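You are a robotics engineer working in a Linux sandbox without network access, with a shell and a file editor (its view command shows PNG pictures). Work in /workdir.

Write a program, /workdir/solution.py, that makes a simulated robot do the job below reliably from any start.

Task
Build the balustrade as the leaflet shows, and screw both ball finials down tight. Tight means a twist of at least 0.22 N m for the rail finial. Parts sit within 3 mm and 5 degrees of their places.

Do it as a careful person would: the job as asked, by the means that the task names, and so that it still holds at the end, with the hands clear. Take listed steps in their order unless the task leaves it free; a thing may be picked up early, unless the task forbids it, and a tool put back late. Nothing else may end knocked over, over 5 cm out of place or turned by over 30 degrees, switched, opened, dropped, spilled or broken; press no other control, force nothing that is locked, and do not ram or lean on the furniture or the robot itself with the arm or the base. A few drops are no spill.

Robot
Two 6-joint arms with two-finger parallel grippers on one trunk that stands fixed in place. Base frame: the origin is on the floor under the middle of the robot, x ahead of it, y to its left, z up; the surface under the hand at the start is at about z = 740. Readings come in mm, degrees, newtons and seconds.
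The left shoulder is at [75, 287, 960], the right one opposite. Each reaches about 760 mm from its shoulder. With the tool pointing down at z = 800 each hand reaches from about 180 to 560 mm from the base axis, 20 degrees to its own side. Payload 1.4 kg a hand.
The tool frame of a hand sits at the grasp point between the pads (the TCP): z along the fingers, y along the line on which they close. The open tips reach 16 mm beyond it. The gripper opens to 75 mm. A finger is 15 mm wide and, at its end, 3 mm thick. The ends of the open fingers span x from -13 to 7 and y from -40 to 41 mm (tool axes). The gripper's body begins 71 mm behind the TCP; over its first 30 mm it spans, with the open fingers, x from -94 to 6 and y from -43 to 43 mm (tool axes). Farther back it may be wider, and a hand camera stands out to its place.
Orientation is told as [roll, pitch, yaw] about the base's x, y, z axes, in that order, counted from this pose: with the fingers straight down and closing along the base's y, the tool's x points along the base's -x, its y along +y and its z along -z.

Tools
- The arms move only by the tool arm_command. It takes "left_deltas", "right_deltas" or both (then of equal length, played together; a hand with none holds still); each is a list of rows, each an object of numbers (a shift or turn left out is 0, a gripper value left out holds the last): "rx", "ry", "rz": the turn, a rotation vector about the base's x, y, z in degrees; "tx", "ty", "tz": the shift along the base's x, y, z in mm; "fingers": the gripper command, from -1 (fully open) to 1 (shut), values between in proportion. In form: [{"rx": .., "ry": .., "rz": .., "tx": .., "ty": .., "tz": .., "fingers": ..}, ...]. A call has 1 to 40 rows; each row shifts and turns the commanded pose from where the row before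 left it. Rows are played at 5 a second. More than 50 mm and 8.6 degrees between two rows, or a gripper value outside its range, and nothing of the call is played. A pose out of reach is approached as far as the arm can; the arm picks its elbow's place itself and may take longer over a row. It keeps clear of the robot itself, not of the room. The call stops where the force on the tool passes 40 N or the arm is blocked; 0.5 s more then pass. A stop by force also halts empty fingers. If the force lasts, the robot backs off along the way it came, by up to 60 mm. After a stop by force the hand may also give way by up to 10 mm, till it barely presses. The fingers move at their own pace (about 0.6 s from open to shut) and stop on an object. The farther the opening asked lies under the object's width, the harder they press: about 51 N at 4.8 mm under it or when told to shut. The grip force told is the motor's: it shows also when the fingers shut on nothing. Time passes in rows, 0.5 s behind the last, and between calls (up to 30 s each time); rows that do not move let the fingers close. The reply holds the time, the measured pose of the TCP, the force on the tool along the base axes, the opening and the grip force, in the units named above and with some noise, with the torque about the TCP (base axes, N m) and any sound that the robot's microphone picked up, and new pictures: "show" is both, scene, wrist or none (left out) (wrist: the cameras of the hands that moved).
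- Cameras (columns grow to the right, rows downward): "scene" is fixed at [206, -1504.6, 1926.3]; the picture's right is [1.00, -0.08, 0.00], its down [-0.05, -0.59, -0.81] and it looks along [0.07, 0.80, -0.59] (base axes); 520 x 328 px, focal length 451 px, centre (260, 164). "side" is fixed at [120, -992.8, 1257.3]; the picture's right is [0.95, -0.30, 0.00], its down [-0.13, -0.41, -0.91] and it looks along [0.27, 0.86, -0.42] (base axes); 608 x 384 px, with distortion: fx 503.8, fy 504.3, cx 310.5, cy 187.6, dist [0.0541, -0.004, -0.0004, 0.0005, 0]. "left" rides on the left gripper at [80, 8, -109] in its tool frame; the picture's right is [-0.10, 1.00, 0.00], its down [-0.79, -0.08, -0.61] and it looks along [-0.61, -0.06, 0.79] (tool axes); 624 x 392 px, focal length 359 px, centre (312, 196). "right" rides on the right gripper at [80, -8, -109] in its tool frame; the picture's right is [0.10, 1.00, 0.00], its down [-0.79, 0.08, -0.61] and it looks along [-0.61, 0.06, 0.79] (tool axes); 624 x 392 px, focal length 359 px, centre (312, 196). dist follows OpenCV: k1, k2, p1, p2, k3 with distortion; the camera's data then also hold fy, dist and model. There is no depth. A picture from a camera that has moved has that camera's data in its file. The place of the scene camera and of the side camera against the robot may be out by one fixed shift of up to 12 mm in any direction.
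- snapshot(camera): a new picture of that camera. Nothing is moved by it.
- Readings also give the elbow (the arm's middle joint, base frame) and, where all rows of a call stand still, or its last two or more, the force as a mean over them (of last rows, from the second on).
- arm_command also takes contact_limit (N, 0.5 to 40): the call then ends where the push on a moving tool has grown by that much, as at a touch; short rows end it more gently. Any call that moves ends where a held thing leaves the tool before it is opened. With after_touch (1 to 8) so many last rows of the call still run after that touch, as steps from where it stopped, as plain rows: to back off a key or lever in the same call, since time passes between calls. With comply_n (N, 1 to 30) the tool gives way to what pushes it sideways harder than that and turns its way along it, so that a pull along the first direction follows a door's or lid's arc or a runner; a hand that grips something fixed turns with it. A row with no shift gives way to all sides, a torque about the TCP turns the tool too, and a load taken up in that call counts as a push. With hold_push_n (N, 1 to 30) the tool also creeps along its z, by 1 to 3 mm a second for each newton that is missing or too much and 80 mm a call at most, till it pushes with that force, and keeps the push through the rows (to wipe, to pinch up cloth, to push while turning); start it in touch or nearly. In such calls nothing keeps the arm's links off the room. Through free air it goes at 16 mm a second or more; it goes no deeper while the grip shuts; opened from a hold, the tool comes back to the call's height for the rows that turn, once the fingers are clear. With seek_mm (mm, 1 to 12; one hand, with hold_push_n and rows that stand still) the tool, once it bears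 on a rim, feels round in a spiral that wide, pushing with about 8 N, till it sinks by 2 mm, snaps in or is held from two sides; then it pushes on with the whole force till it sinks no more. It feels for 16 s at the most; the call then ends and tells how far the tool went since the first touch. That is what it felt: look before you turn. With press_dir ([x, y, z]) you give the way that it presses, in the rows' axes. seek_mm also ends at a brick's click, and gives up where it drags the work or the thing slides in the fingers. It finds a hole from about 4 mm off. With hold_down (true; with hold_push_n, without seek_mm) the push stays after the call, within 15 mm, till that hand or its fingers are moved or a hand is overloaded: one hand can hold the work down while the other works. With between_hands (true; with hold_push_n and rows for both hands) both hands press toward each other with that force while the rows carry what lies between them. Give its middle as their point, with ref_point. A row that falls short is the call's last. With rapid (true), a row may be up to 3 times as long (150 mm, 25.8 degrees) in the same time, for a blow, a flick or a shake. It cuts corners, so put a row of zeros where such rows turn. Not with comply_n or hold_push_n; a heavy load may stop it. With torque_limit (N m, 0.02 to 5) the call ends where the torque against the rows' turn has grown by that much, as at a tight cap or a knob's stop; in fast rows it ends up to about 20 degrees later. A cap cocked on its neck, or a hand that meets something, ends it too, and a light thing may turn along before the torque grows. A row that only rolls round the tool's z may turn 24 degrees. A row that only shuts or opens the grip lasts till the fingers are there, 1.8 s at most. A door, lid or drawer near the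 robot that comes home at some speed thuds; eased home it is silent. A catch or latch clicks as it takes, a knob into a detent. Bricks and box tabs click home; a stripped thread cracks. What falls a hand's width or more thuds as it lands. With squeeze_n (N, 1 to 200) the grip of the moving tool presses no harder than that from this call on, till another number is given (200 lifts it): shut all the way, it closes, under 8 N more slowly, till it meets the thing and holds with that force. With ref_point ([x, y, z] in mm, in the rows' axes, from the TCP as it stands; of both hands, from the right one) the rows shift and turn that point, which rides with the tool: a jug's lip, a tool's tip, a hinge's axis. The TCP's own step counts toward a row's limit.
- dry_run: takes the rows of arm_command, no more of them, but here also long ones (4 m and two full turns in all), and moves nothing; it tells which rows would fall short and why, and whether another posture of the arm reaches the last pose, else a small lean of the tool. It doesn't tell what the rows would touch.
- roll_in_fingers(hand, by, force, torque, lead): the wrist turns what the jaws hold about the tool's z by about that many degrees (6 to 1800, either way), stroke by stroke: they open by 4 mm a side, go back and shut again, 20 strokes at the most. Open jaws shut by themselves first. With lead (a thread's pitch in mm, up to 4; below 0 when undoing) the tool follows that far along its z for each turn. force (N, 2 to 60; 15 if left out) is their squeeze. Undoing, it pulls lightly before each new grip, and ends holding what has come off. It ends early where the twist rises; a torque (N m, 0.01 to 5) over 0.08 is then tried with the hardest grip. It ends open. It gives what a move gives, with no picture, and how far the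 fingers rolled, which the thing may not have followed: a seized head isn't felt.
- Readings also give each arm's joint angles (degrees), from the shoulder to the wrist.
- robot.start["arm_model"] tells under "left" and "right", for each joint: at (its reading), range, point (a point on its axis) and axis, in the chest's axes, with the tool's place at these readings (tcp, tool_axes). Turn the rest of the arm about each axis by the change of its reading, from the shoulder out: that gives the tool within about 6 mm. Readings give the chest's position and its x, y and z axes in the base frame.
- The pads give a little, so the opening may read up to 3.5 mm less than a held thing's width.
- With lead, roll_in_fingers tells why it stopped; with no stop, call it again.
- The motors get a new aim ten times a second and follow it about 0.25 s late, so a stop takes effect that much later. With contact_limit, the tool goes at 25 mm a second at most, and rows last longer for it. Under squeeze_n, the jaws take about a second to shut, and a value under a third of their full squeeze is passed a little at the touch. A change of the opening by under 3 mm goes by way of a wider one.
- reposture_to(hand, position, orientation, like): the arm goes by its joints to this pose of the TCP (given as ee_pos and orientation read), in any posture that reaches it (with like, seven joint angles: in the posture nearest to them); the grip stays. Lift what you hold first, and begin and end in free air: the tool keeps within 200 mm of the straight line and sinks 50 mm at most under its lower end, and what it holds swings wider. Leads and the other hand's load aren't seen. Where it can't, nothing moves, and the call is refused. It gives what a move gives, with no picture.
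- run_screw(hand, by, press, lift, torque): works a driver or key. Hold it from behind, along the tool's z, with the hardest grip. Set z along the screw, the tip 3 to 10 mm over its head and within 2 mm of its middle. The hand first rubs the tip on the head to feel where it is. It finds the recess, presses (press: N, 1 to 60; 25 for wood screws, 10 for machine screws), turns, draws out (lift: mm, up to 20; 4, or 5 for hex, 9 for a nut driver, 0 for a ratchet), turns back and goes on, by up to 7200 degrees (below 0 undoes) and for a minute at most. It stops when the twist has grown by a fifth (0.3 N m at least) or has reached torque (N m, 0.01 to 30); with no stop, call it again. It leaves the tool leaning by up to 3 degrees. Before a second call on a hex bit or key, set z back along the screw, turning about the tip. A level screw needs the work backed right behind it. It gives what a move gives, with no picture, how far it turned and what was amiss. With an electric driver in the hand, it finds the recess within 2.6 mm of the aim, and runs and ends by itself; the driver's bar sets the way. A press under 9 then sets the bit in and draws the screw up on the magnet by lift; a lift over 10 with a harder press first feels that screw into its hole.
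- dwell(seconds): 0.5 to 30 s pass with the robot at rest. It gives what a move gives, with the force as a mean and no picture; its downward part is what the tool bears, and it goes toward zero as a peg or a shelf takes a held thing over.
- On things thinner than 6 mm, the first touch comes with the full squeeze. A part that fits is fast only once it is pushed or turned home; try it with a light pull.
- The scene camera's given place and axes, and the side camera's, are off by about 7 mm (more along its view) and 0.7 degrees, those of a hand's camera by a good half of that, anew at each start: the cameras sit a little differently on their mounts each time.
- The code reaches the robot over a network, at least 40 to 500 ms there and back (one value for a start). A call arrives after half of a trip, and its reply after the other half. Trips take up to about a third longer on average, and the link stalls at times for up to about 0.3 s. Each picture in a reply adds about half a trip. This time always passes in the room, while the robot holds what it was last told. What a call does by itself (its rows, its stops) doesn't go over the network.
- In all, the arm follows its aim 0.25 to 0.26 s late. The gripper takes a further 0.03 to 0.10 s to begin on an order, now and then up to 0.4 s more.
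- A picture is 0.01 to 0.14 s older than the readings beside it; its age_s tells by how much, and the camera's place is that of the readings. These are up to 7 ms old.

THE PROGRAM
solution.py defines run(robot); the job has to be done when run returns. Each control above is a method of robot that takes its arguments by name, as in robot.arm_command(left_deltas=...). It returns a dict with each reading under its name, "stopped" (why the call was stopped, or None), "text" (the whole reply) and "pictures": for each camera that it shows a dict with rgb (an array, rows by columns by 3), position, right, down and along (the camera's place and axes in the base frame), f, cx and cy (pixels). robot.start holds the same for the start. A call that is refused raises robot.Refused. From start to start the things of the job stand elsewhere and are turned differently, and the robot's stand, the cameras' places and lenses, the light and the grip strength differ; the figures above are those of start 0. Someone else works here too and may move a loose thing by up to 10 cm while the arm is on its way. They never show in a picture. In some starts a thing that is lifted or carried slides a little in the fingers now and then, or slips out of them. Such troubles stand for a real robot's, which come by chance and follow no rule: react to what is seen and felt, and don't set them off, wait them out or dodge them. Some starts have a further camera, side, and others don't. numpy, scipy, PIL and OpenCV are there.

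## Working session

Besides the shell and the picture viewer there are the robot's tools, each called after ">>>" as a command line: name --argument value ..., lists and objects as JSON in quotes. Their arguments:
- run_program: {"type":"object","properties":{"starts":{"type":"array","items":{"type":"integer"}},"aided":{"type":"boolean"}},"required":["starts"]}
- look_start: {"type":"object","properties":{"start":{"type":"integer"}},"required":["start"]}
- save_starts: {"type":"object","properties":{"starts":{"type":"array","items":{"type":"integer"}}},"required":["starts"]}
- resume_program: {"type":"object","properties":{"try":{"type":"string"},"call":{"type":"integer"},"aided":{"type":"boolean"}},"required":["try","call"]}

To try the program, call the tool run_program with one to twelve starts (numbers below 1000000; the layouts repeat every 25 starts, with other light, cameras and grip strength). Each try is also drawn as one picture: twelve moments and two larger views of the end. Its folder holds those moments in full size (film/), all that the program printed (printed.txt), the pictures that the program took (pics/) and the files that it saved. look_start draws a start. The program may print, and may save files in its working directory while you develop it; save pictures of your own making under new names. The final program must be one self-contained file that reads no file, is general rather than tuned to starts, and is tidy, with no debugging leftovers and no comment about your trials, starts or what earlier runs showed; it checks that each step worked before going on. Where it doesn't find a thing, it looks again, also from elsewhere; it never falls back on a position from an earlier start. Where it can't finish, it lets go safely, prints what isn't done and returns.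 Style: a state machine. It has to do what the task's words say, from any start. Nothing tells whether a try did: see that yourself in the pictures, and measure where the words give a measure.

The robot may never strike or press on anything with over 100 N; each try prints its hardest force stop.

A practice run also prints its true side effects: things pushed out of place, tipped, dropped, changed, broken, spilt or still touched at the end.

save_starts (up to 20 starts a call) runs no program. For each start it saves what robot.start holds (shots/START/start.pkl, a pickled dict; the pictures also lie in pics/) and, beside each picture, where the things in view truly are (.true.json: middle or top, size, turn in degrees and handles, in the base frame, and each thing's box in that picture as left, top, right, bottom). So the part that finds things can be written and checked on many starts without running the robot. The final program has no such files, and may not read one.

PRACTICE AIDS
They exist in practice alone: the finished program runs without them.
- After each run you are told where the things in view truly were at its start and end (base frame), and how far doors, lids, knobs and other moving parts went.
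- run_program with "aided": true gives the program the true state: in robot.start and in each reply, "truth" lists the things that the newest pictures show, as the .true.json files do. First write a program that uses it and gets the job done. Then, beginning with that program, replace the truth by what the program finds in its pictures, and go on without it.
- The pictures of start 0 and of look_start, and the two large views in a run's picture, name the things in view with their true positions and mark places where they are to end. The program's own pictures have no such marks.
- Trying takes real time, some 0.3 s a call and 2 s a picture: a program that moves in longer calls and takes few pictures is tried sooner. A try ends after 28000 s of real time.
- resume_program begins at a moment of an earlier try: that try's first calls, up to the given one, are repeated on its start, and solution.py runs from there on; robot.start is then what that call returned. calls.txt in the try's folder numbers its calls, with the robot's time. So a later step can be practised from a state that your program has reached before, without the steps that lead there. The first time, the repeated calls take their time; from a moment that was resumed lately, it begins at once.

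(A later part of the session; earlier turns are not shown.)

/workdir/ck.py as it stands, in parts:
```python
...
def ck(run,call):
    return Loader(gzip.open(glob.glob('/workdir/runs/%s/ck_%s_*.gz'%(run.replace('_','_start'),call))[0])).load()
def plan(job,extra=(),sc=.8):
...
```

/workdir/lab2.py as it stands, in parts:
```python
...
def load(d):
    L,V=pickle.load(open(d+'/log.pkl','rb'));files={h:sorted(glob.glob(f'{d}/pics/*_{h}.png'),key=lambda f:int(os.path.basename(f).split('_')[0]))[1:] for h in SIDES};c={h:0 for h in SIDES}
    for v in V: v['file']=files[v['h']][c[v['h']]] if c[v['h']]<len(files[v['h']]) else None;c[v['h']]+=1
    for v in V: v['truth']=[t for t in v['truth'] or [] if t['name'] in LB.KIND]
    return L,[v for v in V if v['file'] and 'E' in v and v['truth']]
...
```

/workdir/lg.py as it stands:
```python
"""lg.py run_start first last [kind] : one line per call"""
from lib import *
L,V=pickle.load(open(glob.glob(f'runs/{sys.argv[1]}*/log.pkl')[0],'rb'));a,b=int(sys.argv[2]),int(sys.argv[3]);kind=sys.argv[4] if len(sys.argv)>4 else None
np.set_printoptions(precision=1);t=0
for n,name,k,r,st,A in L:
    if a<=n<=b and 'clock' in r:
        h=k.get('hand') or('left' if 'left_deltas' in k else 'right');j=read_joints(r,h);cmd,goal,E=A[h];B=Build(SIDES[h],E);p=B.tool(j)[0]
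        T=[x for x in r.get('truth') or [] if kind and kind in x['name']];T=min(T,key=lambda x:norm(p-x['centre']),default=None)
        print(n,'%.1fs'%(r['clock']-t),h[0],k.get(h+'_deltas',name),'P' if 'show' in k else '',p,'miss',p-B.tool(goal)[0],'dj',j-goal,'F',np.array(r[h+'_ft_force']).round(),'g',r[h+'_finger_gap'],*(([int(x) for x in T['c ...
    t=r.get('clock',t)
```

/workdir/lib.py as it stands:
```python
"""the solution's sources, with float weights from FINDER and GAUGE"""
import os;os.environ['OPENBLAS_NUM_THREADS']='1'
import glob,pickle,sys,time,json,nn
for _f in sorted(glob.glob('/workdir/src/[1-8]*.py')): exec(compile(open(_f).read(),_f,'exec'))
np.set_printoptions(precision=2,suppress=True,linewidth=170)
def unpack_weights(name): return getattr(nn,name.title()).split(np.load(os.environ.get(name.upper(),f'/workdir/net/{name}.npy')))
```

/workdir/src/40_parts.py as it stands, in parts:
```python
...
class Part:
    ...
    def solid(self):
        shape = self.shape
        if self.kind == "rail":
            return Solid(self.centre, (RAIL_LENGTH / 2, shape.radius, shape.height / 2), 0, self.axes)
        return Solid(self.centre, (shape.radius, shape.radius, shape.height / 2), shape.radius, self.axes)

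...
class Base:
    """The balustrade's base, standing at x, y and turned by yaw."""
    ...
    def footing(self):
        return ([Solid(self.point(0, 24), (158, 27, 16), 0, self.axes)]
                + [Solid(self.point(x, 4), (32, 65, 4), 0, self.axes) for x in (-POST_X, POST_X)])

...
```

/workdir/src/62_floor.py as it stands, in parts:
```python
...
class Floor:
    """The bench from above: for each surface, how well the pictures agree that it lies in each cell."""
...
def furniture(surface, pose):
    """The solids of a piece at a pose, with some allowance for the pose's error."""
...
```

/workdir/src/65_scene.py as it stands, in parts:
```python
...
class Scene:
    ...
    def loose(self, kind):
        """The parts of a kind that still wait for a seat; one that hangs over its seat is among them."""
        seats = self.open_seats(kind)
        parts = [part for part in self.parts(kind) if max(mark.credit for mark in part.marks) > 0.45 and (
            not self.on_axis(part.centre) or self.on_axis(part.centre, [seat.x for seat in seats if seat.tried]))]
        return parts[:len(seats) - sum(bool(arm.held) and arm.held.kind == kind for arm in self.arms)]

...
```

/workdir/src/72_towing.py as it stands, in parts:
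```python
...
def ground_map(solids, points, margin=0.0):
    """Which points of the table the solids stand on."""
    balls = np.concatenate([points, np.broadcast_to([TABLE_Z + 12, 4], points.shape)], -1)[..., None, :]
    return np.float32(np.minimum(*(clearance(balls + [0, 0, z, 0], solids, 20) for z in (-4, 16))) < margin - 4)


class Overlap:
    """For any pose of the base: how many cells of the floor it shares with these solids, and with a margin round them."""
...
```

```bash
cd /workdir; python3 - <<'E'
import pickle,glob,os
for d in sorted(glob.glob('runs/02[1-4]_start*')):
    L,V=pickle.load(open(d+'/log.pkl','rb'))
    o=[(sum(v['h']==h for v in V),len(glob.glob(f'{d}/pics/*_{h}.png'))-1) for h in('left','right')]
    if any(a!=b for a,b in o): print(d,o,sum(not v['truth'] for v in V))
E
ls runs/024_start207/pics | grep png | tr '\n' ' ' | cut -c1-2500; ls runs/024_start207
```

```text
000_left.png 000_right.png 000_scene.png 000_side.png 008_left.png 011_left.png 013_left.png 016_left.png 019_left.png 021_left.png 024_left.png 026_left.png 029_left.png 033_right.png 036_right.png 038_right.png 041_right.png 044_right.png 046_right.png 049_right.png 051_right.png 054_right.png 059_right.png 061_right.png 072_right.png 075_left.png 079_right.png 082_left.png 093_right.png 095_right.png 098_right.png 100_right.png 103_right.png 105_right.png 107_right.png 111_left.png 115_right.png 123_right.png 125_left.png 135_right.png 137_right.png 139_right.png 141_right.png 144_right.png 146_right.png 148_right.png 150_right.png 153_right.png 161_right.png 163_left.png 166_right.png 169_left.png 179_right.png 181_right.png 184_right.png 186_right.png 188_right.png 190_right.png 192_right.png 196_left.png 200_right.png 208_right.png 210_left.png 214_right.png 216_left.png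 226_right.png 228_right.png 230_right.png 232_right.png 235_right.png 237_right.png 239_right.png 241_right.png 243_right.png 252_right.png 254_left.png 257_right.png 260_left.png 269_right.png 271_right.png 274_right.png 276_right.png 284_right.png 286_left.png 290_right.png 292_left.png 302_right.png 305_left.png 307_left.png 316_left.png 318_right.png 321_left.png 323_right.png 333_left.png 336_right.png 338_right.png 347_right.png 349_left.png 352_right.png 354_left.png 366_left.png 369_right.png 371_right.png 380_right.png 382_left.png 385_right.png 387_left.png 397_right.png 399_right.png 401_right.png 408_right.png 410_left.png 414_right.png 416_left.png 425_right.png 427_right.png 429_right.png 432_right.png 436_left.png 445_left.png 447_right.png 450_left.png 452_right.png 462_left.png 464_left.png 467_right.png 474_right.png 477_left.png 486_right.png 489_left.png 
calls.txt
dev.txt
film
film.png
log.pkl
pics
printed.txt
solution.py
```

```bash
cd /workdir; ln -sf g6.npy net/gauge.npy; head -3 net/f4.log; tail -2 net/f4.log; BOOST="{'019_':1.5,'021_':1.5}" PROCS=1 nohup python3 train.py Gauge net/g7.npy 110 0.0025 net/g6.npy > net/g7.log 2>&1 &
cd /workdir; BOOST="{'019_':1.5,'021_':2,'022_':1.5,'023_':1.5,'024_':1.5}" PROCS=1 nohup python3 train.py Finder net/f5.npy 50 0.001 net/f4.npy > net/f5.log 2>&1 &
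cd /workdir; cat runs/021_start183/dev.txt | cut -c1-330 | head -70
```

```text
5666 items 241872 weights
2 min step 545 ce 0.2953 off 0.2900 scale 0.1944 hit 0.8132
5 min step 1061 ce 0.2949 off 0.2966 scale 0.1975 hit 0.8102
35 min step 7665 ce 0.1619 off 0.2245 scale 0.1444 hit 0.8812
done 7741
144/57 PLACE_BASE tow right -1 [-26.  15.] [665.7  34.4 -24.6] -> [639.1  48.2 -25.2] F [-9.  5.] [-1.  3.  1.] F [-9.  5.] [-0.  2.  1.] now [642.7  46.1 -24.7]
180/76 PLACE_BASE tow right -1 [-64.  64.] [643.   45.9 -24.5] -> [573.2  97.7 -30.6] F [-7.  7.] [-14.  18.   2.] F [-6.  5.] [2. 3. 2.] F [-6.  4.] [10. -8.  2.] F [-7.  5.] [ 18. -17.   1.] F [-9.  6.] [ 17. -16.   1.] F [-11.   8.] [-15.  13.   1.] F [-9.  7.] [-14.  12.   1.] F [-8.  6.] [-13.  12.   1.] now [561.7 109.6 -3
235/100 PLACE_BASE tow left 1 [ -90. -156.] [561.2 110.2 -32.6] -> [534.    4.5 -70.1] F [-3. -5.] [ 4.  3. -1.] F [-3. -5.] [ 2. -1. -1.] F [-3. -5.] [ 3.  1. -0.] F [-4. -5.] [-1. -2. -1.] F [-4. -4.] [-2.  1. -1.] F [-4. -5.] [-2.  3. -2.] F [-3. -5.] [ 1.  6. -2.] F [-3. -6.] [ 1.  6. -2.] F [-3. -6.] [ 0.  5. -2.] F [-3. -7
252/109 PICK rod L60 [621. 311. 834.] t0 REST Trouble: the left arm was held up: stopped in row 10 (left hand): the arm was blocked (hand on something outside); the commanded pose is now the measured one.
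282/122 PICK cover L50 [388. 521. 749.] t0 REST Trouble: the fingers do not get round the cover.
311/133 PICK rod L60 [622. 311. 834.] t0 REST Trouble: the fingers do not get round the rod.
342/149 PICK cover L50 [387. 521. 749.] t0 REST Trouble: the fingers do not get round the cover.
374/161 PICK rod L60 [622. 311. 834.] t0 REST Trouble: the fingers do not get round the rod.
404/177 PICK cover L50 [388. 522. 749.] t0 REST e [-0.4  2.6  0. ] gap 48.2
421/184 SET_DOWN load [ 2.5 -0.1 10.5] e [-0.5 -0.7 -0.7] seen [0] rel 
449/194 PICK cover R55 [ 381. -220.  764.] t0  e [-0.1  0.5 -0. ] gap 48.0
472/206 FIT x125 drop15 load [ 1.6  0.1 10.6] e [-1.  -0.7  0.4] seen [0] entry true [1.7 1.6] z183 t0 rel true [ 0.5 -1.1] z59 t1
475/208 CHECK look 48.9 true [ 0.5 -1.1] z49 t0 Step 2: the cover is in place.
506/219 PICK rod L55 [623. 311. 834.] t0 REST Trouble: the fingers have not closed on the rod.
536/234 PICK rod L55 [623. 311. 834.] t0 REST Trouble: the fingers have not closed on the rod.
564/247 PICK rod L55 [623. 311. 834.] t0 REST Trouble: the fingers do not get round the rod.
576/253 CHOOSE Trouble: something is in the left arm's way.
581/256 CHOOSE Trouble: something is in the left arm's way.
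586/259 CHOOSE Trouble: something is in the left arm's way.
590/262 CHOOSE Trouble: something is in the left arm's way.
595/265 CHOOSE Trouble: something is in the left arm's way.
600/268 CHOOSE Trouble: something is in the left arm's way.
605/271 CHOOSE Trouble: something is in the left arm's way.
610/274 CHOOSE Trouble: something is in the left arm's way.
615/277 CHOOSE Trouble: something is in the left arm's way.
619/280 CHOOSE Trouble: something is in the left arm's way.
624/283 CHOOSE Trouble: something is in the left arm's way.
629/286 CHOOSE Trouble: something is in the left arm's way.
633/289 CHOOSE Trouble: something is in the left arm's way.
638/292 CHOOSE Trouble: something is in the left arm's way.
649/296 FINISH Not done: step 2, the cover is not in place. Not done: step 3, the rod is not in place. Not done: step 3, the rod is not in place. Not done: step 3, the rod is not in place. Not done: step 4, the cup is not in place. Not done: step 4, the sleeve is not in place. Not done: step 4, the sleeve is not in place. Not do
```

```bash
cd /workdir; cat ck.py; ls runs/021_start183/; python3 ck.py 021_start183:100; python3 lg.py 021_start183 60 76 base | cut -c1-200;  python3 lg.py 021_start183 245 260 plain | cut -c1-260
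```

```text
from lib import *
import gzip
class Dummy:
    class Refused(Exception): pass
class Loader(pickle.Unpickler):
    def persistent_load(s,p): return globals()[p[1]] if p[0]=='c' else State[p[1]] if p[0]=='s' else Dummy() if p[0]=='r' else None if p[0]=='e' else np.frombuffer(p[2],'f2').reshape(p[1]).astype('f')
def ck(run,call):
    return Loader(gzip.open(glob.glob('/workdir/runs/%s/ck_%s_*.gz'%(run.replace('_','_start'),call))[0])).load()
def plan(job,extra=(),sc=.8):
    S=job.scene;ev={k:S.floor.evidence(k) for k in PIECES};im=np.full(ev['table'].shape+(3,),60.)
    for k,c in(('table',(120,150,180)),('board',(150,220,240)),('rest',(90,90,200)),('holder',(200,120,60)),('leaflet',(255,255,255))): im[ev[k]>.3]=c
    im=cv2.resize(im.astype('B'),None,fx=4*sc,fy=4*sc,interpolation=0);P=lambda p:np.int32((np.asarray(p)[...,:2]-Floor.GRID[0,0]+2)*sc)
    def box(s,c):
        if s.radius and s.radius==s.half[0] and abs(s.axes[2,2])>.9: cv2.circle(im,tuple(P(s.centre)),int(s.radius*sc),c)
        else: cv2.polylines(im,[cv2.convexHull(P(s.centre+(np.array(np.meshgrid([-1,1],[-1,1],[-1,1])).reshape(3,-1).T*s.half)@s.axes.T))],1,c)
    for s in S.floors()[1:]+ROBOT_BODY: box(s,(0,0,0))
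    for s in S.things(): box(s,(0,0,255))
    for s in extra: box(s,(0,160,0))
    return np.rot90(im[:,::-1][::-1],-1)[:,::-1][int(150*sc):int(1060*sc),int(200*sc):int(1600*sc)].copy()
if __name__=='__main__':
    cv2.imwrite('v/t.png',np.vstack([plan(ck(*a.split(':')),sc=.6) for a in sys.argv[1:]]))
calls.txt
ck_100_235.1.gz
ck_208_475.7.gz
ck_42_94.8.gz
ck_57_144.4.gz
ck_76_180.5.gz
dev.txt
film
film.png
log.pkl
pics
printed.txt
solution.py
60 5.7s r 14  [528.9  98.7 957.6] miss [-0.4  0.9 -4.4] dj [-0.1  0.6 -0.3  0.3  0.5 -0.3] F [ 2. -1.  2.] g 49.8 [642, 47, 844] 0
61 2.2s r 8  [528.   97.2 868.6] miss [-1.2 -0.6 -3.4] dj [-0.   0.2 -0.2  0.7  0.2 -0.3] F [0. 0. 2.] g 49.8 [642, 47, 844] 0
62 2.4s r 9  [529.1  98.9 852.7] miss [-0.1  1.1  0.8] dj [ 0.   0.  -0.2  0.2  0.3  0.1] F [ 1. -1.  2.] g 49.8 [642, 47, 844] 0
63 2.4s r 1  [528.5 100.1 852.1] miss [-0.7  2.4  0.1] dj [ 0.2  0.2 -0.  -0.4  0.  -0.5] F [-2. -1.  3.] g 25.0 [642, 47, 844] 0
64 2.0s r 7  [497.9 133.2 854.6] miss [-15.5  19.6   2.6] dj [ 1.7  0.1 -0.3 -0.6  2.3 -0.1] F [10.  0. -2.] g 24.5 [612, 71, 844] 0
65 1.8s r 6  [497.4 133.8 854.5] miss [-0.   4.2  2.5] dj [-0.1  0.2 -0.4 -0.6  1.7  0.8] F [12.  0. -3.] g 24.5 [612, 71, 844] 0
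66 1.7s r 6  [490.4 139.1 854.4] miss [ 8.8 -6.4  2.5] dj [-0.9 -0.  -0.2 -0.3 -0.4  0.7] F [ 9. -6. -3.] g 24.8 [606, 75, 844] 0
67 1.8s r 6  [481.7 146.  852.3] miss [ 16.1 -15.4   0.4] dj [-1.6 -0.  -0.2  0.6 -1.6  0.7] F [  5. -13.   3.] g 25.0 [597, 79, 844] 0
68 1.2s r 3  [480.8 147.  852.6] miss [ 15.2 -14.4   0.6] dj [-1.5 -0.1 -0.2  0.6 -1.6  0.6] F [  7. -14.   2.] g 25.0 [597, 79, 844] 0
69 1.4s r 3  [449.  175.6 852.4] miss [-16.6  14.2   0.4] dj [ 2.  -0.1 -0.3  0.6  0.1 -0.4] F [  2. -11.   4.] g 24.2 [561, 105, 844] 0
70 1.2s r 3  [449.9 174.7 852. ] miss [-15.7  13.3   0.1] dj [ 1.9 -0.1 -0.2  0.5 -0.  -0.4] F [  2. -10.   3.] g 24.2 [561, 105, 844] 0
71 1.2s r 3  [450.4 174.4 851.9] miss [-15.2  13.   -0. ] dj [ 1.9 -0.  -0.3  0.6 -0.1 -0.4] F [ -1. -10.   4.] g 24.2 [561, 105, 844] 0
72 1.2s r 3  [454.1 171.7 852.9] miss [ 3.6 -2.7  1. ] dj [-0.3 -0.1 -0.   0.  -0.5  0.2] F [-2. -2.  2.] g 24.2 [561, 105, 844] 0
73 1.0s r 1  [454.1 171.7 852.9] miss [ 3.6 -2.7  1. ] dj [-0.3 -0.1 -0.   0.  -0.5  0.2] F [-0.  1.  0.] g 50.2 [561, 105, 844] 0
74 2.6s r 10  [453.6 172.3 962.8] miss [ 3.2 -2.1  0.9] dj [-0.2 -0.  -0.  -0.2 -0.4  0.1] F [-1. -1. -1.] g 50.2 [561, 105, 844] 0
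75 3.3s r 12  [527.  -35.3 959.7] miss [ 2.2 -2.3 -0.6] dj [-0.3  0.6 -1.   0.6  0.1  0.4] F [-5. -3. -2.] g 0.0 [561, 105, 844] 0
76 0.8s r 1 P [526.1 -35.9 959. ] miss [ 1.4 -2.9 -1.4] dj [-0.3  0.7 -1.1  1.   0.1  0.4] F [-4. -2. -1.] g 0.0 [561, 105, 844] 0
245 2.4s l 9  [625.8 308.9 892.4] miss [6.8 1.  9.7] dj [ 0.2 -0.5 -0.  -1.9  0.1  0.6] F [-1. -0.  6.] g 38.0 [628, 335, 837] 7
246 2.6s l 10  [623.9 309.8 890. ] miss [5.  2.  7.2] dj [ 0.2 -0.3 -0.3 -1.1  0.   0. ] F [-1.  1.  8.] g 38.0 [628, 335, 837] 7
247 2.5s l 10  [623.9 309.4 889.2] miss [5.  1.5 6.5] dj [ 0.1 -0.1 -0.5 -0.9  0.6  0.5] F [1. 2. 7.] g 38.0 [628, 335, 837] 7
248 2.5s l 5  [615.3 309.2 868. ] miss [ -8.6  -0.2 -21.3] dj [-0.1  1.4  1.1  0.4  0.   0.1] F [-1.  0. -1.] g 50.0 [627, 335, 837] 7
249 1.4s l 4  [624.  307.9 912. ] miss [-0.  -1.5 -2.2] dj [-0.1  0.3 -0.   0.   0.   0.1] F [-0. -0. -2.] g 50.0 [627, 335, 837] 7
250 1.4s l 4  [623.7 308.2 936.7] miss [-0.3 -1.1 -2.6] dj [-0.1  0.2  0.2 -0.1  0.   0.1] F [-1. -0. -2.] g 50.0 [627, 335, 837] 7
251 1.4s l 4  [623.5 308.3 961.6] miss [-0.6 -1.1 -2.8] dj [-0.1  0.1  0.2 -0.   0.   0.1] F [ 0. -0. -3.] g 50.0 [627, 335, 837] 7
252 4.0s l 17  [614.4 216.9 850. ] miss [21.7  6.7 30.6] dj [ 0.2 -1.6 -2.7 -1.4  2.5 -0.8] F [-7.  2.  7.] g 0.0 [608, 265, 837] 5
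253 1.0s l 2  [616.8 217.6 851.9] miss [2.4 0.7 1.9] dj [ 0.   0.2 -0.6 -0.   0.2 -0.1] F [-3.  0. -0.] g 0.0 [608, 265, 837] 5
254 2.3s l 4  [618.4 217.6 853.8] miss [1.6 0.1 1.9] dj [ 0.   0.2 -0.6  0.2  0.1  0. ] F [-6.  2. -1.] g 12.0 [609, 266, 837] 5
255 2.2s l 7  [602.2 231.1 851. ] miss [18.6  1.9 31.6] dj [-0.  -2.5 -1.5 -1.5  1.4 -0.2] F [ 5. -2.  6.] g 0.0 [607, 271, 837] 2
256 0.8s l 1  [603.9 231.  851.6] miss [ 1.7 -0.1  0.6] dj [-0.   0.1 -0.3 -0.1  0.1 -0.2] F [ 1. -0.  1.] g 0.0 [608, 271, 837] 2
257 2.1s l 4  [604.4 230.3 851.8] miss [ 0.5 -0.7  0.2] dj [-0.1  0.2 -0.4  0.1  0.1  0. ] F [-4.  0. -1.] g 12.0 [610, 272, 837] 0
258 1.4s l 4  [601.3 230.  848.9] miss [17.7  0.8 29.5] dj [-0.2 -2.3 -1.4 -1.5  1.4 -0.3] F [-3.  0.  9.] g 0.0 [610, 272, 837] 0
259 1.0s l 2  [604.  230.2 850.9] miss [2.7 0.2 2. ] dj [ 0.   0.  -0.4 -0.3  0.1 -0.1] F [-1. -0.  1.] g 0.0 [610, 272, 837] 0
260 2.2s l 4  [604.4 229.8 851.1] miss [ 0.4 -0.4  0.2] dj [-0.   0.1 -0.2  0.1  0.  -0. ] F [-5.  0. -1.] g 12.0 [610, 272, 837] 0Traceback (most recent call last):
  File "/workdir/ck.py", line 21, in <module>
    cv2.imwrite('v/t.png',np.vstack([plan(ck(*a.split(':')),sc=.6) for a in sys.argv[1:]]))
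                                          ~~^^^^^^^^^^^^^^^
  File "/workdir/ck.py", line 8, in ck
    return Loader(gzip.open(glob.glob('/workdir/runs/%s/ck_%s_*.gz'%(run.replace('_','_start'),call))[0])).load()
                            ~~~~~~~~~~~~~~~~~~~~~~~~~~~~~~~~~~~~~~~~~~~~~~~~~~~~~~~~~~~~~~~~~~~~~~~~~^^^
IndexError: list index out of range
```

View /workdir/runs/021_start183/film.png

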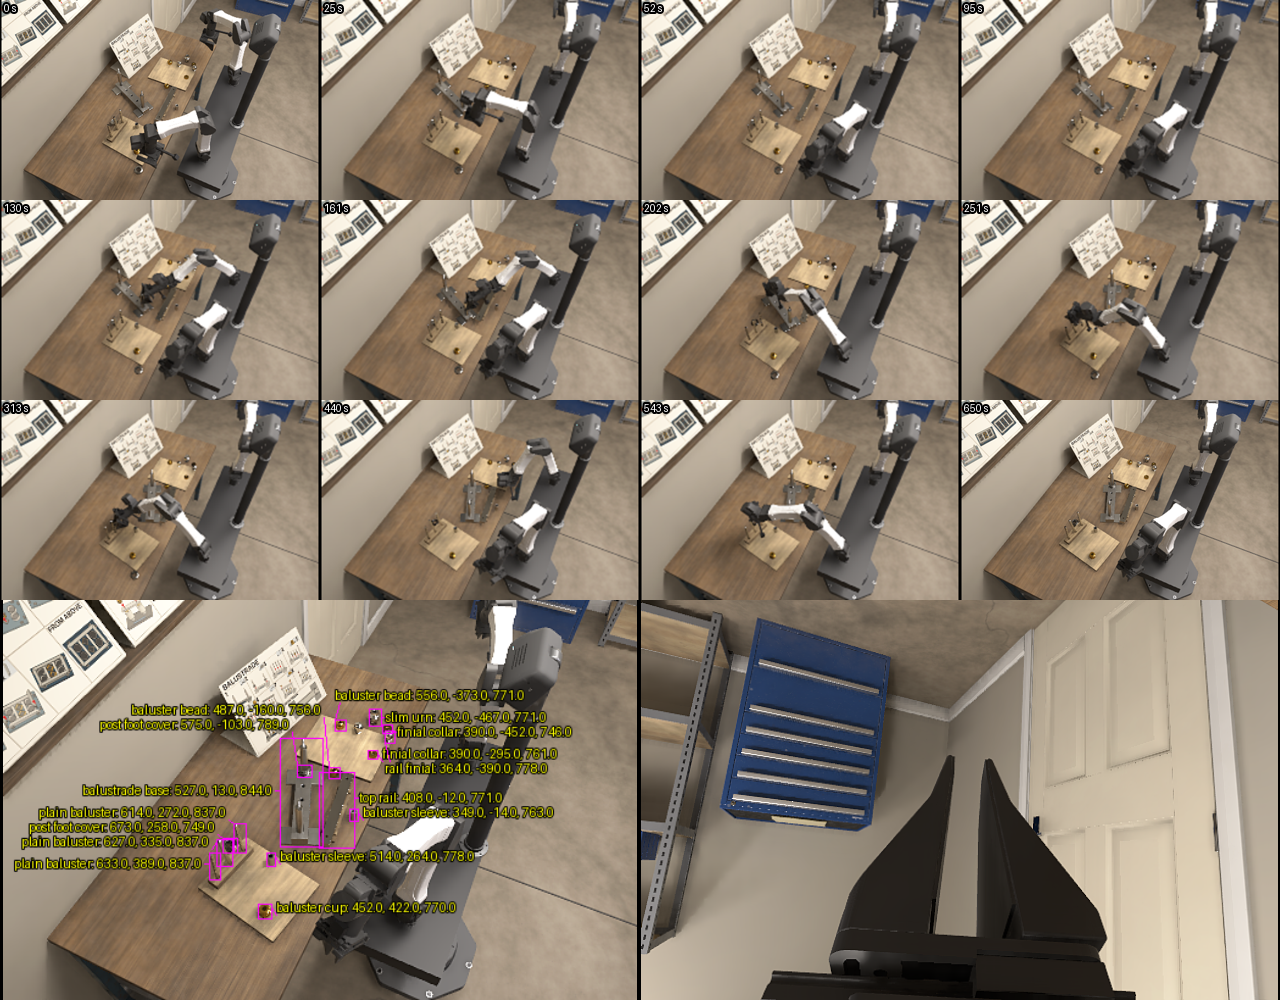

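```bash
cd /workdir; python3 - <<'E'
from ck import *
ims=[plan(ck('021_183',c),sc=.55) for c in(42,57,76,100)]
cv2.imwrite('v/t.png',np.vstack([np.hstack(ims[:2]),np.hstack(ims[2:])]))
L,V=pickle.load(open('runs/021_start183/log.pkl','rb'));last=None
for n,name,k,r,st,A in L[:112]:
    T=r.get('truth')
    if T:
        s=[[int(x) for x in t['centre'][:2]]+([t['yaw']] if 'base' in t['name'] else []) for t in T if any(k in t['name'] for k in('plain','base','cover','top rail'))]
        if s!=last: print(n,s)
        last=s
E
```

```text
1 [[665, 35, -25.0], [675, 257], [382, 481], [626, 371], [620, 311], [614, 251], [422, -11]]
51 [[655, 40, -25.0], [675, 257], [382, 481], [626, 371], [620, 311], [614, 251], [422, -11]]
52 [[642, 47, -25.0], [675, 257], [382, 481], [626, 371], [620, 311], [614, 251], [422, -11]]
64 [[612, 71, -28.0], [675, 257], [382, 481], [626, 371], [620, 311], [614, 251], [421, -11]]
66 [[606, 75, -28.0], [676, 257], [382, 481], [626, 371], [620, 311], [614, 251], [417, -11]]
67 [[597, 79, -29.0], [676, 259], [382, 481], [626, 374], [619, 314], [613, 255], [413, -11]]
68 [[597, 79, -29.0], [676, 259], [382, 481], [626, 374], [619, 315], [613, 255], [413, -11]]
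69 [[561, 105, -33.0], [673, 258], [388, 518], [627, 391], [616, 332], [604, 273], [408, -12]]
85 [[558, 98, -35.0], [673, 258], [388, 518], [627, 391], [616, 332], [604, 273], [408, -12]]
86 [[551, 83, -42.0], [673, 258], [388, 518], [627, 391], [616, 332], [604, 273], [408, -12]]
87 [[546, 72, -47.0], [673, 258], [388, 518], [627, 391], [616, 332], [604, 273], [408, -12]]
88 [[540, 56, -54.0], [673, 258], [388, 518], [627, 391], [616, 332], [604, 273], [408, -12]]
89 [[535, 43, -59.0], [673, 258], [388, 518], [627, 391], [616, 332], [604, 273], [408, -12]]
90 [[531, 28, -63.0], [673, 258], [388, 518], [627, 391], [616, 332], [604, 273], [408, -12]]
91 [[527, 13, -67.0], [673, 258], [388, 518], [627, 391], [616, 332], [604, 273], [408, -12]]
107 [[527, 13, -67.0], [673, 258], [388, 518], [627, 391], [622, 335], [604, 273], [408, -12]]
110 [[527, 13, -67.0], [673, 258], [388, 518], [627, 391], [623, 336], [604, 273], [408, -12]]
```

View /workdir/v/t.png

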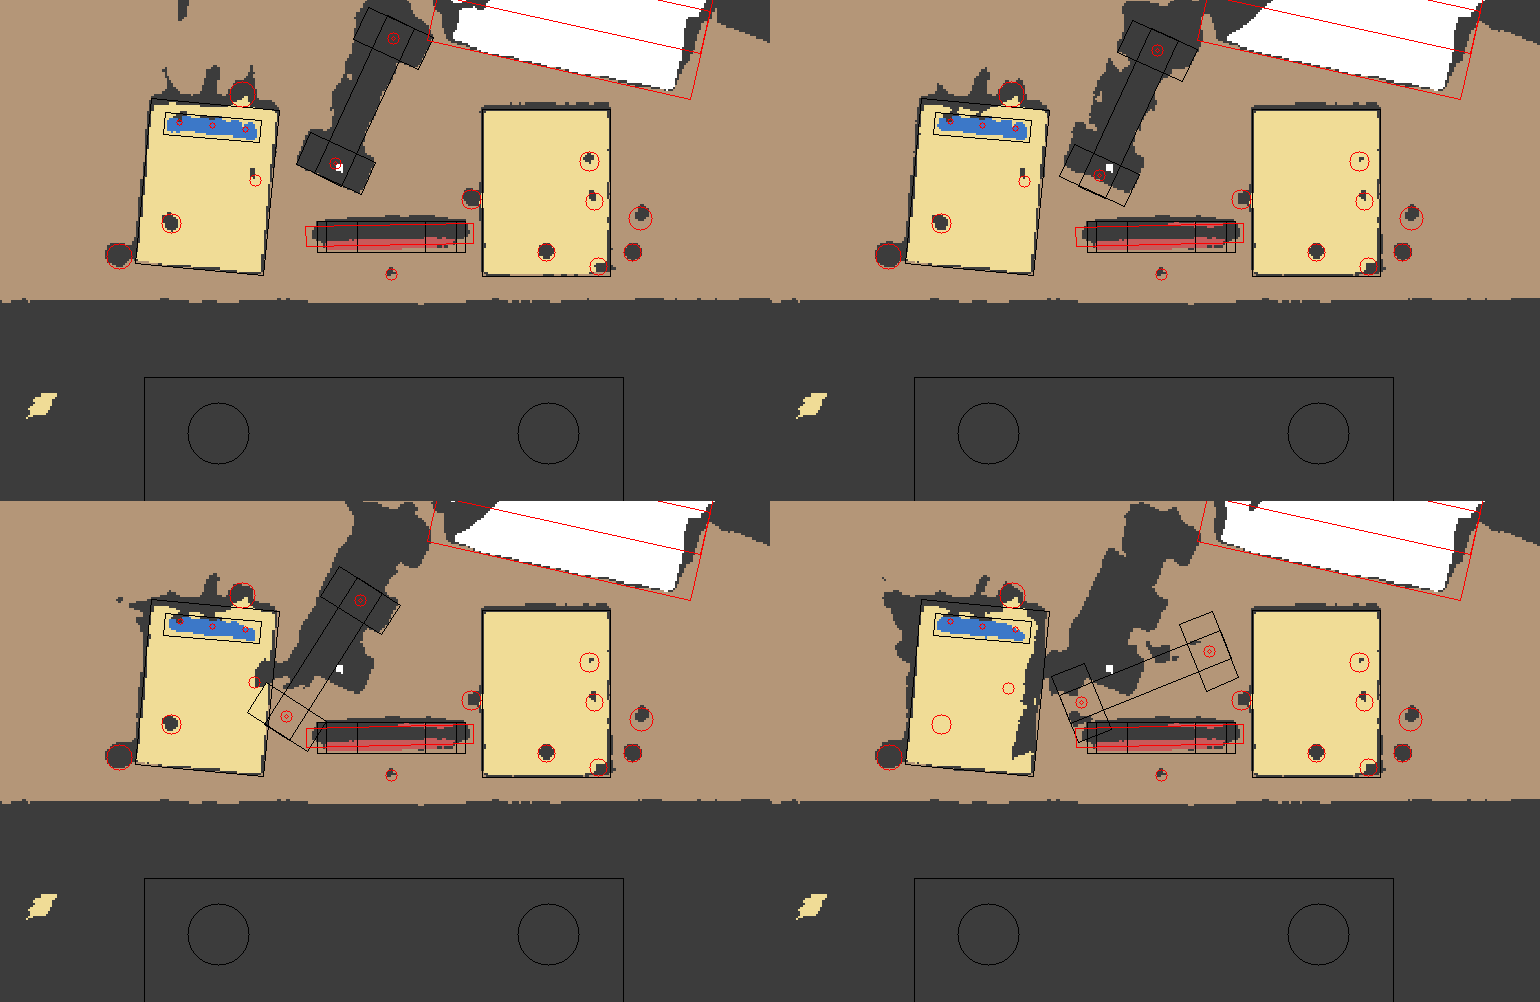

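```bash
cd /workdir; python3 - <<'E'
from ck import *
patch=Floor.CELL*(np.mgrid[-44:45,-44:45].T)
for yaw in (0,30,57): print(ground_map(Base(np.array([0,0,yaw])).footing(),patch).sum())
job=ck('021_183',57);sc=job.scene
fixed = sum(sc.furniture.values(), []) + [part.solid() for kind in ("rod", "rail") for part in sc.loose(kind)]
O=Overlap(fixed,2);print(O(np.array([[643,46,-24.5],[573,98,-30.6],[561,110,-32]])))
E
cat fake.py | cut -c1-220
```

```text
1027.0
1067.0
1065.0
[0. 0. 5.]
"""fake.py layouts... : the whole job on a toy robot with synthetic sightings"""
from lib import *
import label,copy,traceback
from scene import PROF
import lib;G=lib.__dict__;VERB=int(os.environ.get('V',0))
class Fake:
    class Refused(Exception): pass
    def __init__(s,n,seed=0):
        f=glob.glob(f'/workdir/lab/*_start{n%25}.an')[0];d=pickle.load(open(f,'rb'));s.Fu=label.static_world(d,n)[0];s.rng=np.random.default_rng(n)
        s.T=copy.deepcopy(pickle.load(open(f[:-2]+'fix','rb'))['things'][-1]);s.start=pickle.load(open(f'/workdir/shots/{n%25}/start.pkl','rb'))
        s.E=np.array(d['E']);s.B={h:Build(SIDES[h],np.r_[e,np.zeros(6)]) for h,e in zip(SIDES,s.E)}
        s.j={h:read_joints(s.start,h) for h in SIDES};s.cmd={h:s.j[h].copy() for h in SIDES};s.gap={h:75. for h in SIDES};s.held={h:None for h in SIDES};s.t=0;s.pics=0;s.notes=[];s.mz=0;s.worst={}
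        for t in s.T:
            if 'axes' not in t: t['axes']=turn_onto(t['axis'])
        s.base=next(t for t in s.T if t['kind']=='base');s.b0=s.base['centre'].copy()
        s.furn=[x for k,v in s.Fu.items() if k!='bench' for x in furniture({'left':'board','right':'board'}.get(k,k),v+(about(2,v[2])@[-5,0,0] if k=='leaflet' else 0))]
        s.furn=[replace(x,half=(x.half[0],212,x.half[2])) if x.half[1]==245 else x for x in s.furn]
        s.slip=float(os.environ.get('SLIP',0))
    def bp(s): return Base(np.r_[s.base['centre'][:2],heading(s.base['axes'][:,0])])
    def pose(s,h): return s.B[h].tool(s.j[h],np.clip((s.cmd[h]-s.j[h])/.5,-1,1))
    def reply(s,stopped=None):
        r=dict(stopped=stopped,text='',clock=s.t)
        for h,g in SIDES.items():
            a=s.j[h];r.update({h+'_joint angles':[-g*a[0],a[1],0,a[2]+90,a[3]+90,g*a[4]+90,g*a[5]],h+'_ee_pos':IDEAL[h].tool(a)[0],h+'_finger_gap':s.gap[h],h+'_moment':[0,0,s.mz],h+'_ft_force':[0,0,0]})
        return r
    def reposture_to(s,hand,**k): s.cmd[hand]=s.j[hand].copy();s.t+=1;return s.reply()
    def fingers(s,h,f):
        gap=(1-f)/2*75;p,A=s.pose(h);H=s.held[h]
        if H and gap>s.gap[h]+1:
            t=H[0];s.held[h]=None
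            if t['kind']!='base' and not H[3]: s.land(t)
        elif H: return
        elif gap<s.gap[h]-1:
            for t in s.T:
                if t['kind']=='base':
                    for e in(-1,1):
                        q=s.bp().point(125*e,0)
                        if norm((q-p)[:2])<8 and p[2]<900 and gap<24: s.held[h]=(t,e,None,0);s.gap[h]=23;return
                    continue
                P=Part(t['kind'],t['centre'],t['axes'])
                if P.solid().distance(p+np.outer([0,6,12],A[:,2])).min()<0 and gap<2*P.shape.radius:
                    c=(t['centre']-p)@A
                    if abs(c[1])>3: s.notes.append(f"off grip {t['kind']} {c.round(1)}")
                    a=A.T@t['axes'];a=turn_onto(EY*np.sign(a[1,1]),a[:,1])@a if t['kind']=='rail' else turn_onto(unit(a[:,2]*[1,0,1]),a[:,2])@a
                    s.held[h]=(t,c*[1,0,1],a,'turns' in t);s.gap[h]=2*P.shape.radius-1.5;return
        s.gap[h]=gap
    def land(s,t,scatter=0):
        k=t['kind'];B=s.bp();sh=SHAPES[k]
        for seat in leaflet_seats():
            e=(t['centre']-B.point(seat.x,seat.z))
            if seat.kind==k and norm(e[:2])<8 and e[2]+seat.z<seat.entry and angle_between(t['axes'][:,2]*(np.sign(t['axes'][2,2]) if sh.reversible else 1),UP)<10:
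                s.notes.append(f'{k}:{norm(e[:2]):.1f}/{e[2]:.0f}');t['centre']=B.point(seat.x,seat.z+7*(k=='finial'));t['axes']=B.axes.copy();t['axis']=UP;t['seated']=1
                if k=='finial': t['turns']=0
                return
        if scatter: t['centre']=t['centre']+np.r_[s.rng.normal(0,30,2),0];t['axes']=about(2,s.rng.uniform(0,360))@about(1,0 if k=='rail' else 90 if k=='rod' else s.rng.choice([0,180]) if k in('cover','collar') else s.rng
        z=755 if any(f.distance(np.r_[t['centre'][:2],750])<0 for f in s.furn) else 740;up=abs(t['axes'][2,2])>.7
        up=up or k=='cover';a=np.radians(sh.lying[0])
        t['axes']=turn_onto(UP*np.sign(t['axes'][2,2]) if up else unit(t['axes'][:,2]*FLAT)*np.sin(a)+np.cos(a)*UP,t['axes'][:,2])@t['axes'];t['axis']=t['axes'][:,2];z+=sh.height/2 if up else sh.lying[1]
        s.notes.append(f"({'LOST' if scatter else 'rest'} {k} {'up' if up else 'lying'} {t['centre'][2]-z:.0f})");t['centre']=np.r_[t['centre'][:2],z]
    def arm_command(s,show='none',**k):
        h='left' if 'left_deltas' in k else 'right';s.mz=0;stop=None;J=[]
        for r in k[h+'_deltas']:
            d=np.array([r[x] for x in('tx','ty','tz')]);w=[r[x] for x in('rx','ry','rz')];assert norm(d)<=50 and norm(w)<=8.6,(d,w)
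            if 'fingers' in r: s.fingers(h,r['fingers'])
            p0,A0=s.pose(h);p,A=IDEAL[h].tool(s.cmd[h]);s.cmd[h]=c=IDEAL[h].solve(p+d,turn(w)@A);assert np.isfinite(c).all()
            s.lifted=bool(s.held[h]) and s.held[h][0]['kind']=='rail' and (getattr(s,'lifted',0) or d[2]>2)
            b=IDEAL[h].burden(c);c=c-SAG[0]-SAG[1]*b-(IDEAL[h].jacobian(c)[2]*SHAPES[s.held[h][0]['kind']].weight/STIFFNESS if s.lifted else 0);f=FRICTION[0]+FRICTION[1]*abs(b);s.j[h]=np.clip(s.j[h],c-f,c+f);s.t+=.2;p,A=
            if H and H[0]['kind']=='base':
                q=towed(s.bp().pose,H[1],(p-p0)[:2]);s.base['centre'][:2]=q[:2];s.base['axes']=about(2,q[2])
            elif H and H[3]:
                t=H[0];t['turns']-=turn_vector(A@A0.T)[2]/360;t['centre'][2]=963+max(0,7-1.25*t['turns']);s.mz=.5*(t['turns']>5.6)
            elif H:
                t=H[0];t['centre'],t['axes']=p+A@H[1],A@H[2];t['axis']=t['axes'][:,2]
                if norm(d)>15 and s.rng.random()<s.slip: s.held[h]=None;s.gap[h]=0;s.land(t,1);stop='the held thing left the tool';break
        H=s.held[h];S=[TABLE]+s.furn+s.bp().footing()+s.bp().posts()+[Part(t['kind'],t['centre'],t['axes']).solid() for t in s.T if t['kind']!='base' and not(H and H[0] is t)]
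        c=clearance(s.B[h].balls(np.array(J),s.gap[h]+4*bool(H)),S).min()
        if c<-1.5 and not(H and H[0]['kind'] in('base','rail')): s.notes.append(f'!TOUCH {s.job.state.name} {c:.0f}')
        s.t+=.8;r=s.reply(stop)
        if show!='none': s.pics+=1;s.t+=.5;r['pictures']={h:dict(rgb=np.zeros((392,624,3),'B'),f=359.4)};o='left' if h=='right' else 'right';s.shots=getattr(s,'shots',[])+[(r['pictures'][h]['rgb'],dict(h=h,oj=s.j[o],ogap
        return r
def fake_read(self,view,up,expected=()):
    t0=time.process_time();_,v,(c,R),T=next(x for x in F.shots if x[0] is view.rgb);ids,M=label.render(v,c,R,F.E,F.Fu,T);area=np.bincount(ids.ravel(),minlength=128)[32:32+len(M)];ids=ids[::2,::2]
    view.surfaces=np.dstack([(ids==0)|(ids>127)|(ids==label.ANY)]+[ids==k for k in range(1,6)]+[(ids>5)&(ids<9)]).astype('f');out=[]
    for m,a in zip(M,area):
        k=label.CL[int(m[0])];p=m[1:4].astype(float);dist=norm(p);size=SPANS[k]/dist*180
        if view.shows(p,0) and size>4.5 and a>size**2*(.3 if k in('tip','stud') else .6): out.append(Sighting(k,unit(p+F.rng.normal(0,.3,3)),dist*np.exp(F.rng.normal(0,.015)),.02,unit(m[4:7]+F.rng.normal(0,.03,3)),.9,.9)
    F.render+=time.process_time()-t0;return out
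Eye.read=fake_read
if __name__=='__main__':
  for n in map(int,sys.argv[1:]):
    F=Fake(n);F.render=0;G['RANDOM']=np.random.default_rng(n);t0=time.process_time();job=F.job=Job(F);G['print']=lambda *a,**k:F.notes.append('['+a[0][9:]+']') if a[0].startswith('Tro') else 0;import builtins;P=builtins.
    try:
        while job.state is not State.DONE:
            st=job.state;t1=time.process_time()-F.render;k=len(F.notes);job.advance()
            if st in(State.SEARCH,State.PLACE_BASE): F.notes.append(st.name[0])
            if st is State.CHOOSE and job.state is State.PICK: m=job.move;F.notes.append('%s%d'%(m.arm.name[0].upper(),round(np.degrees(np.arctan2(-m.grip.axes[0,2],-m.grip.axes[2,2])))))
            if sum(x[0]=='[' for x in F.notes)>int(os.environ.get('MAXT',2)): break
            if VERB: P('%5.0f'%F.t,st.name,'cpu %.1f'%(time.process_time()-F.render-t1),*F.notes[k:],flush=True)
    except Exception: traceback.print_exc()
    F.notes=[x for x in F.notes if not(':' in x and '[' not in x and float(x.split(':')[1].split('/')[0])<1.6 and abs(int(x.split('/')[1]))<20)]
    if os.environ.get('DUMP'): F.shots=0;pickle.dump((F,job),open('/tmp/job.pkl','wb'))
    P(n,'seated',sum('seated' in t for t in F.T),'t %.0f pics %d cpu %.0f'%(F.t,F.pics,time.process_time()-t0-F.render),'base',(F.base['centre']-F.b0)[:2].round(),*F.notes,flush=True)
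```

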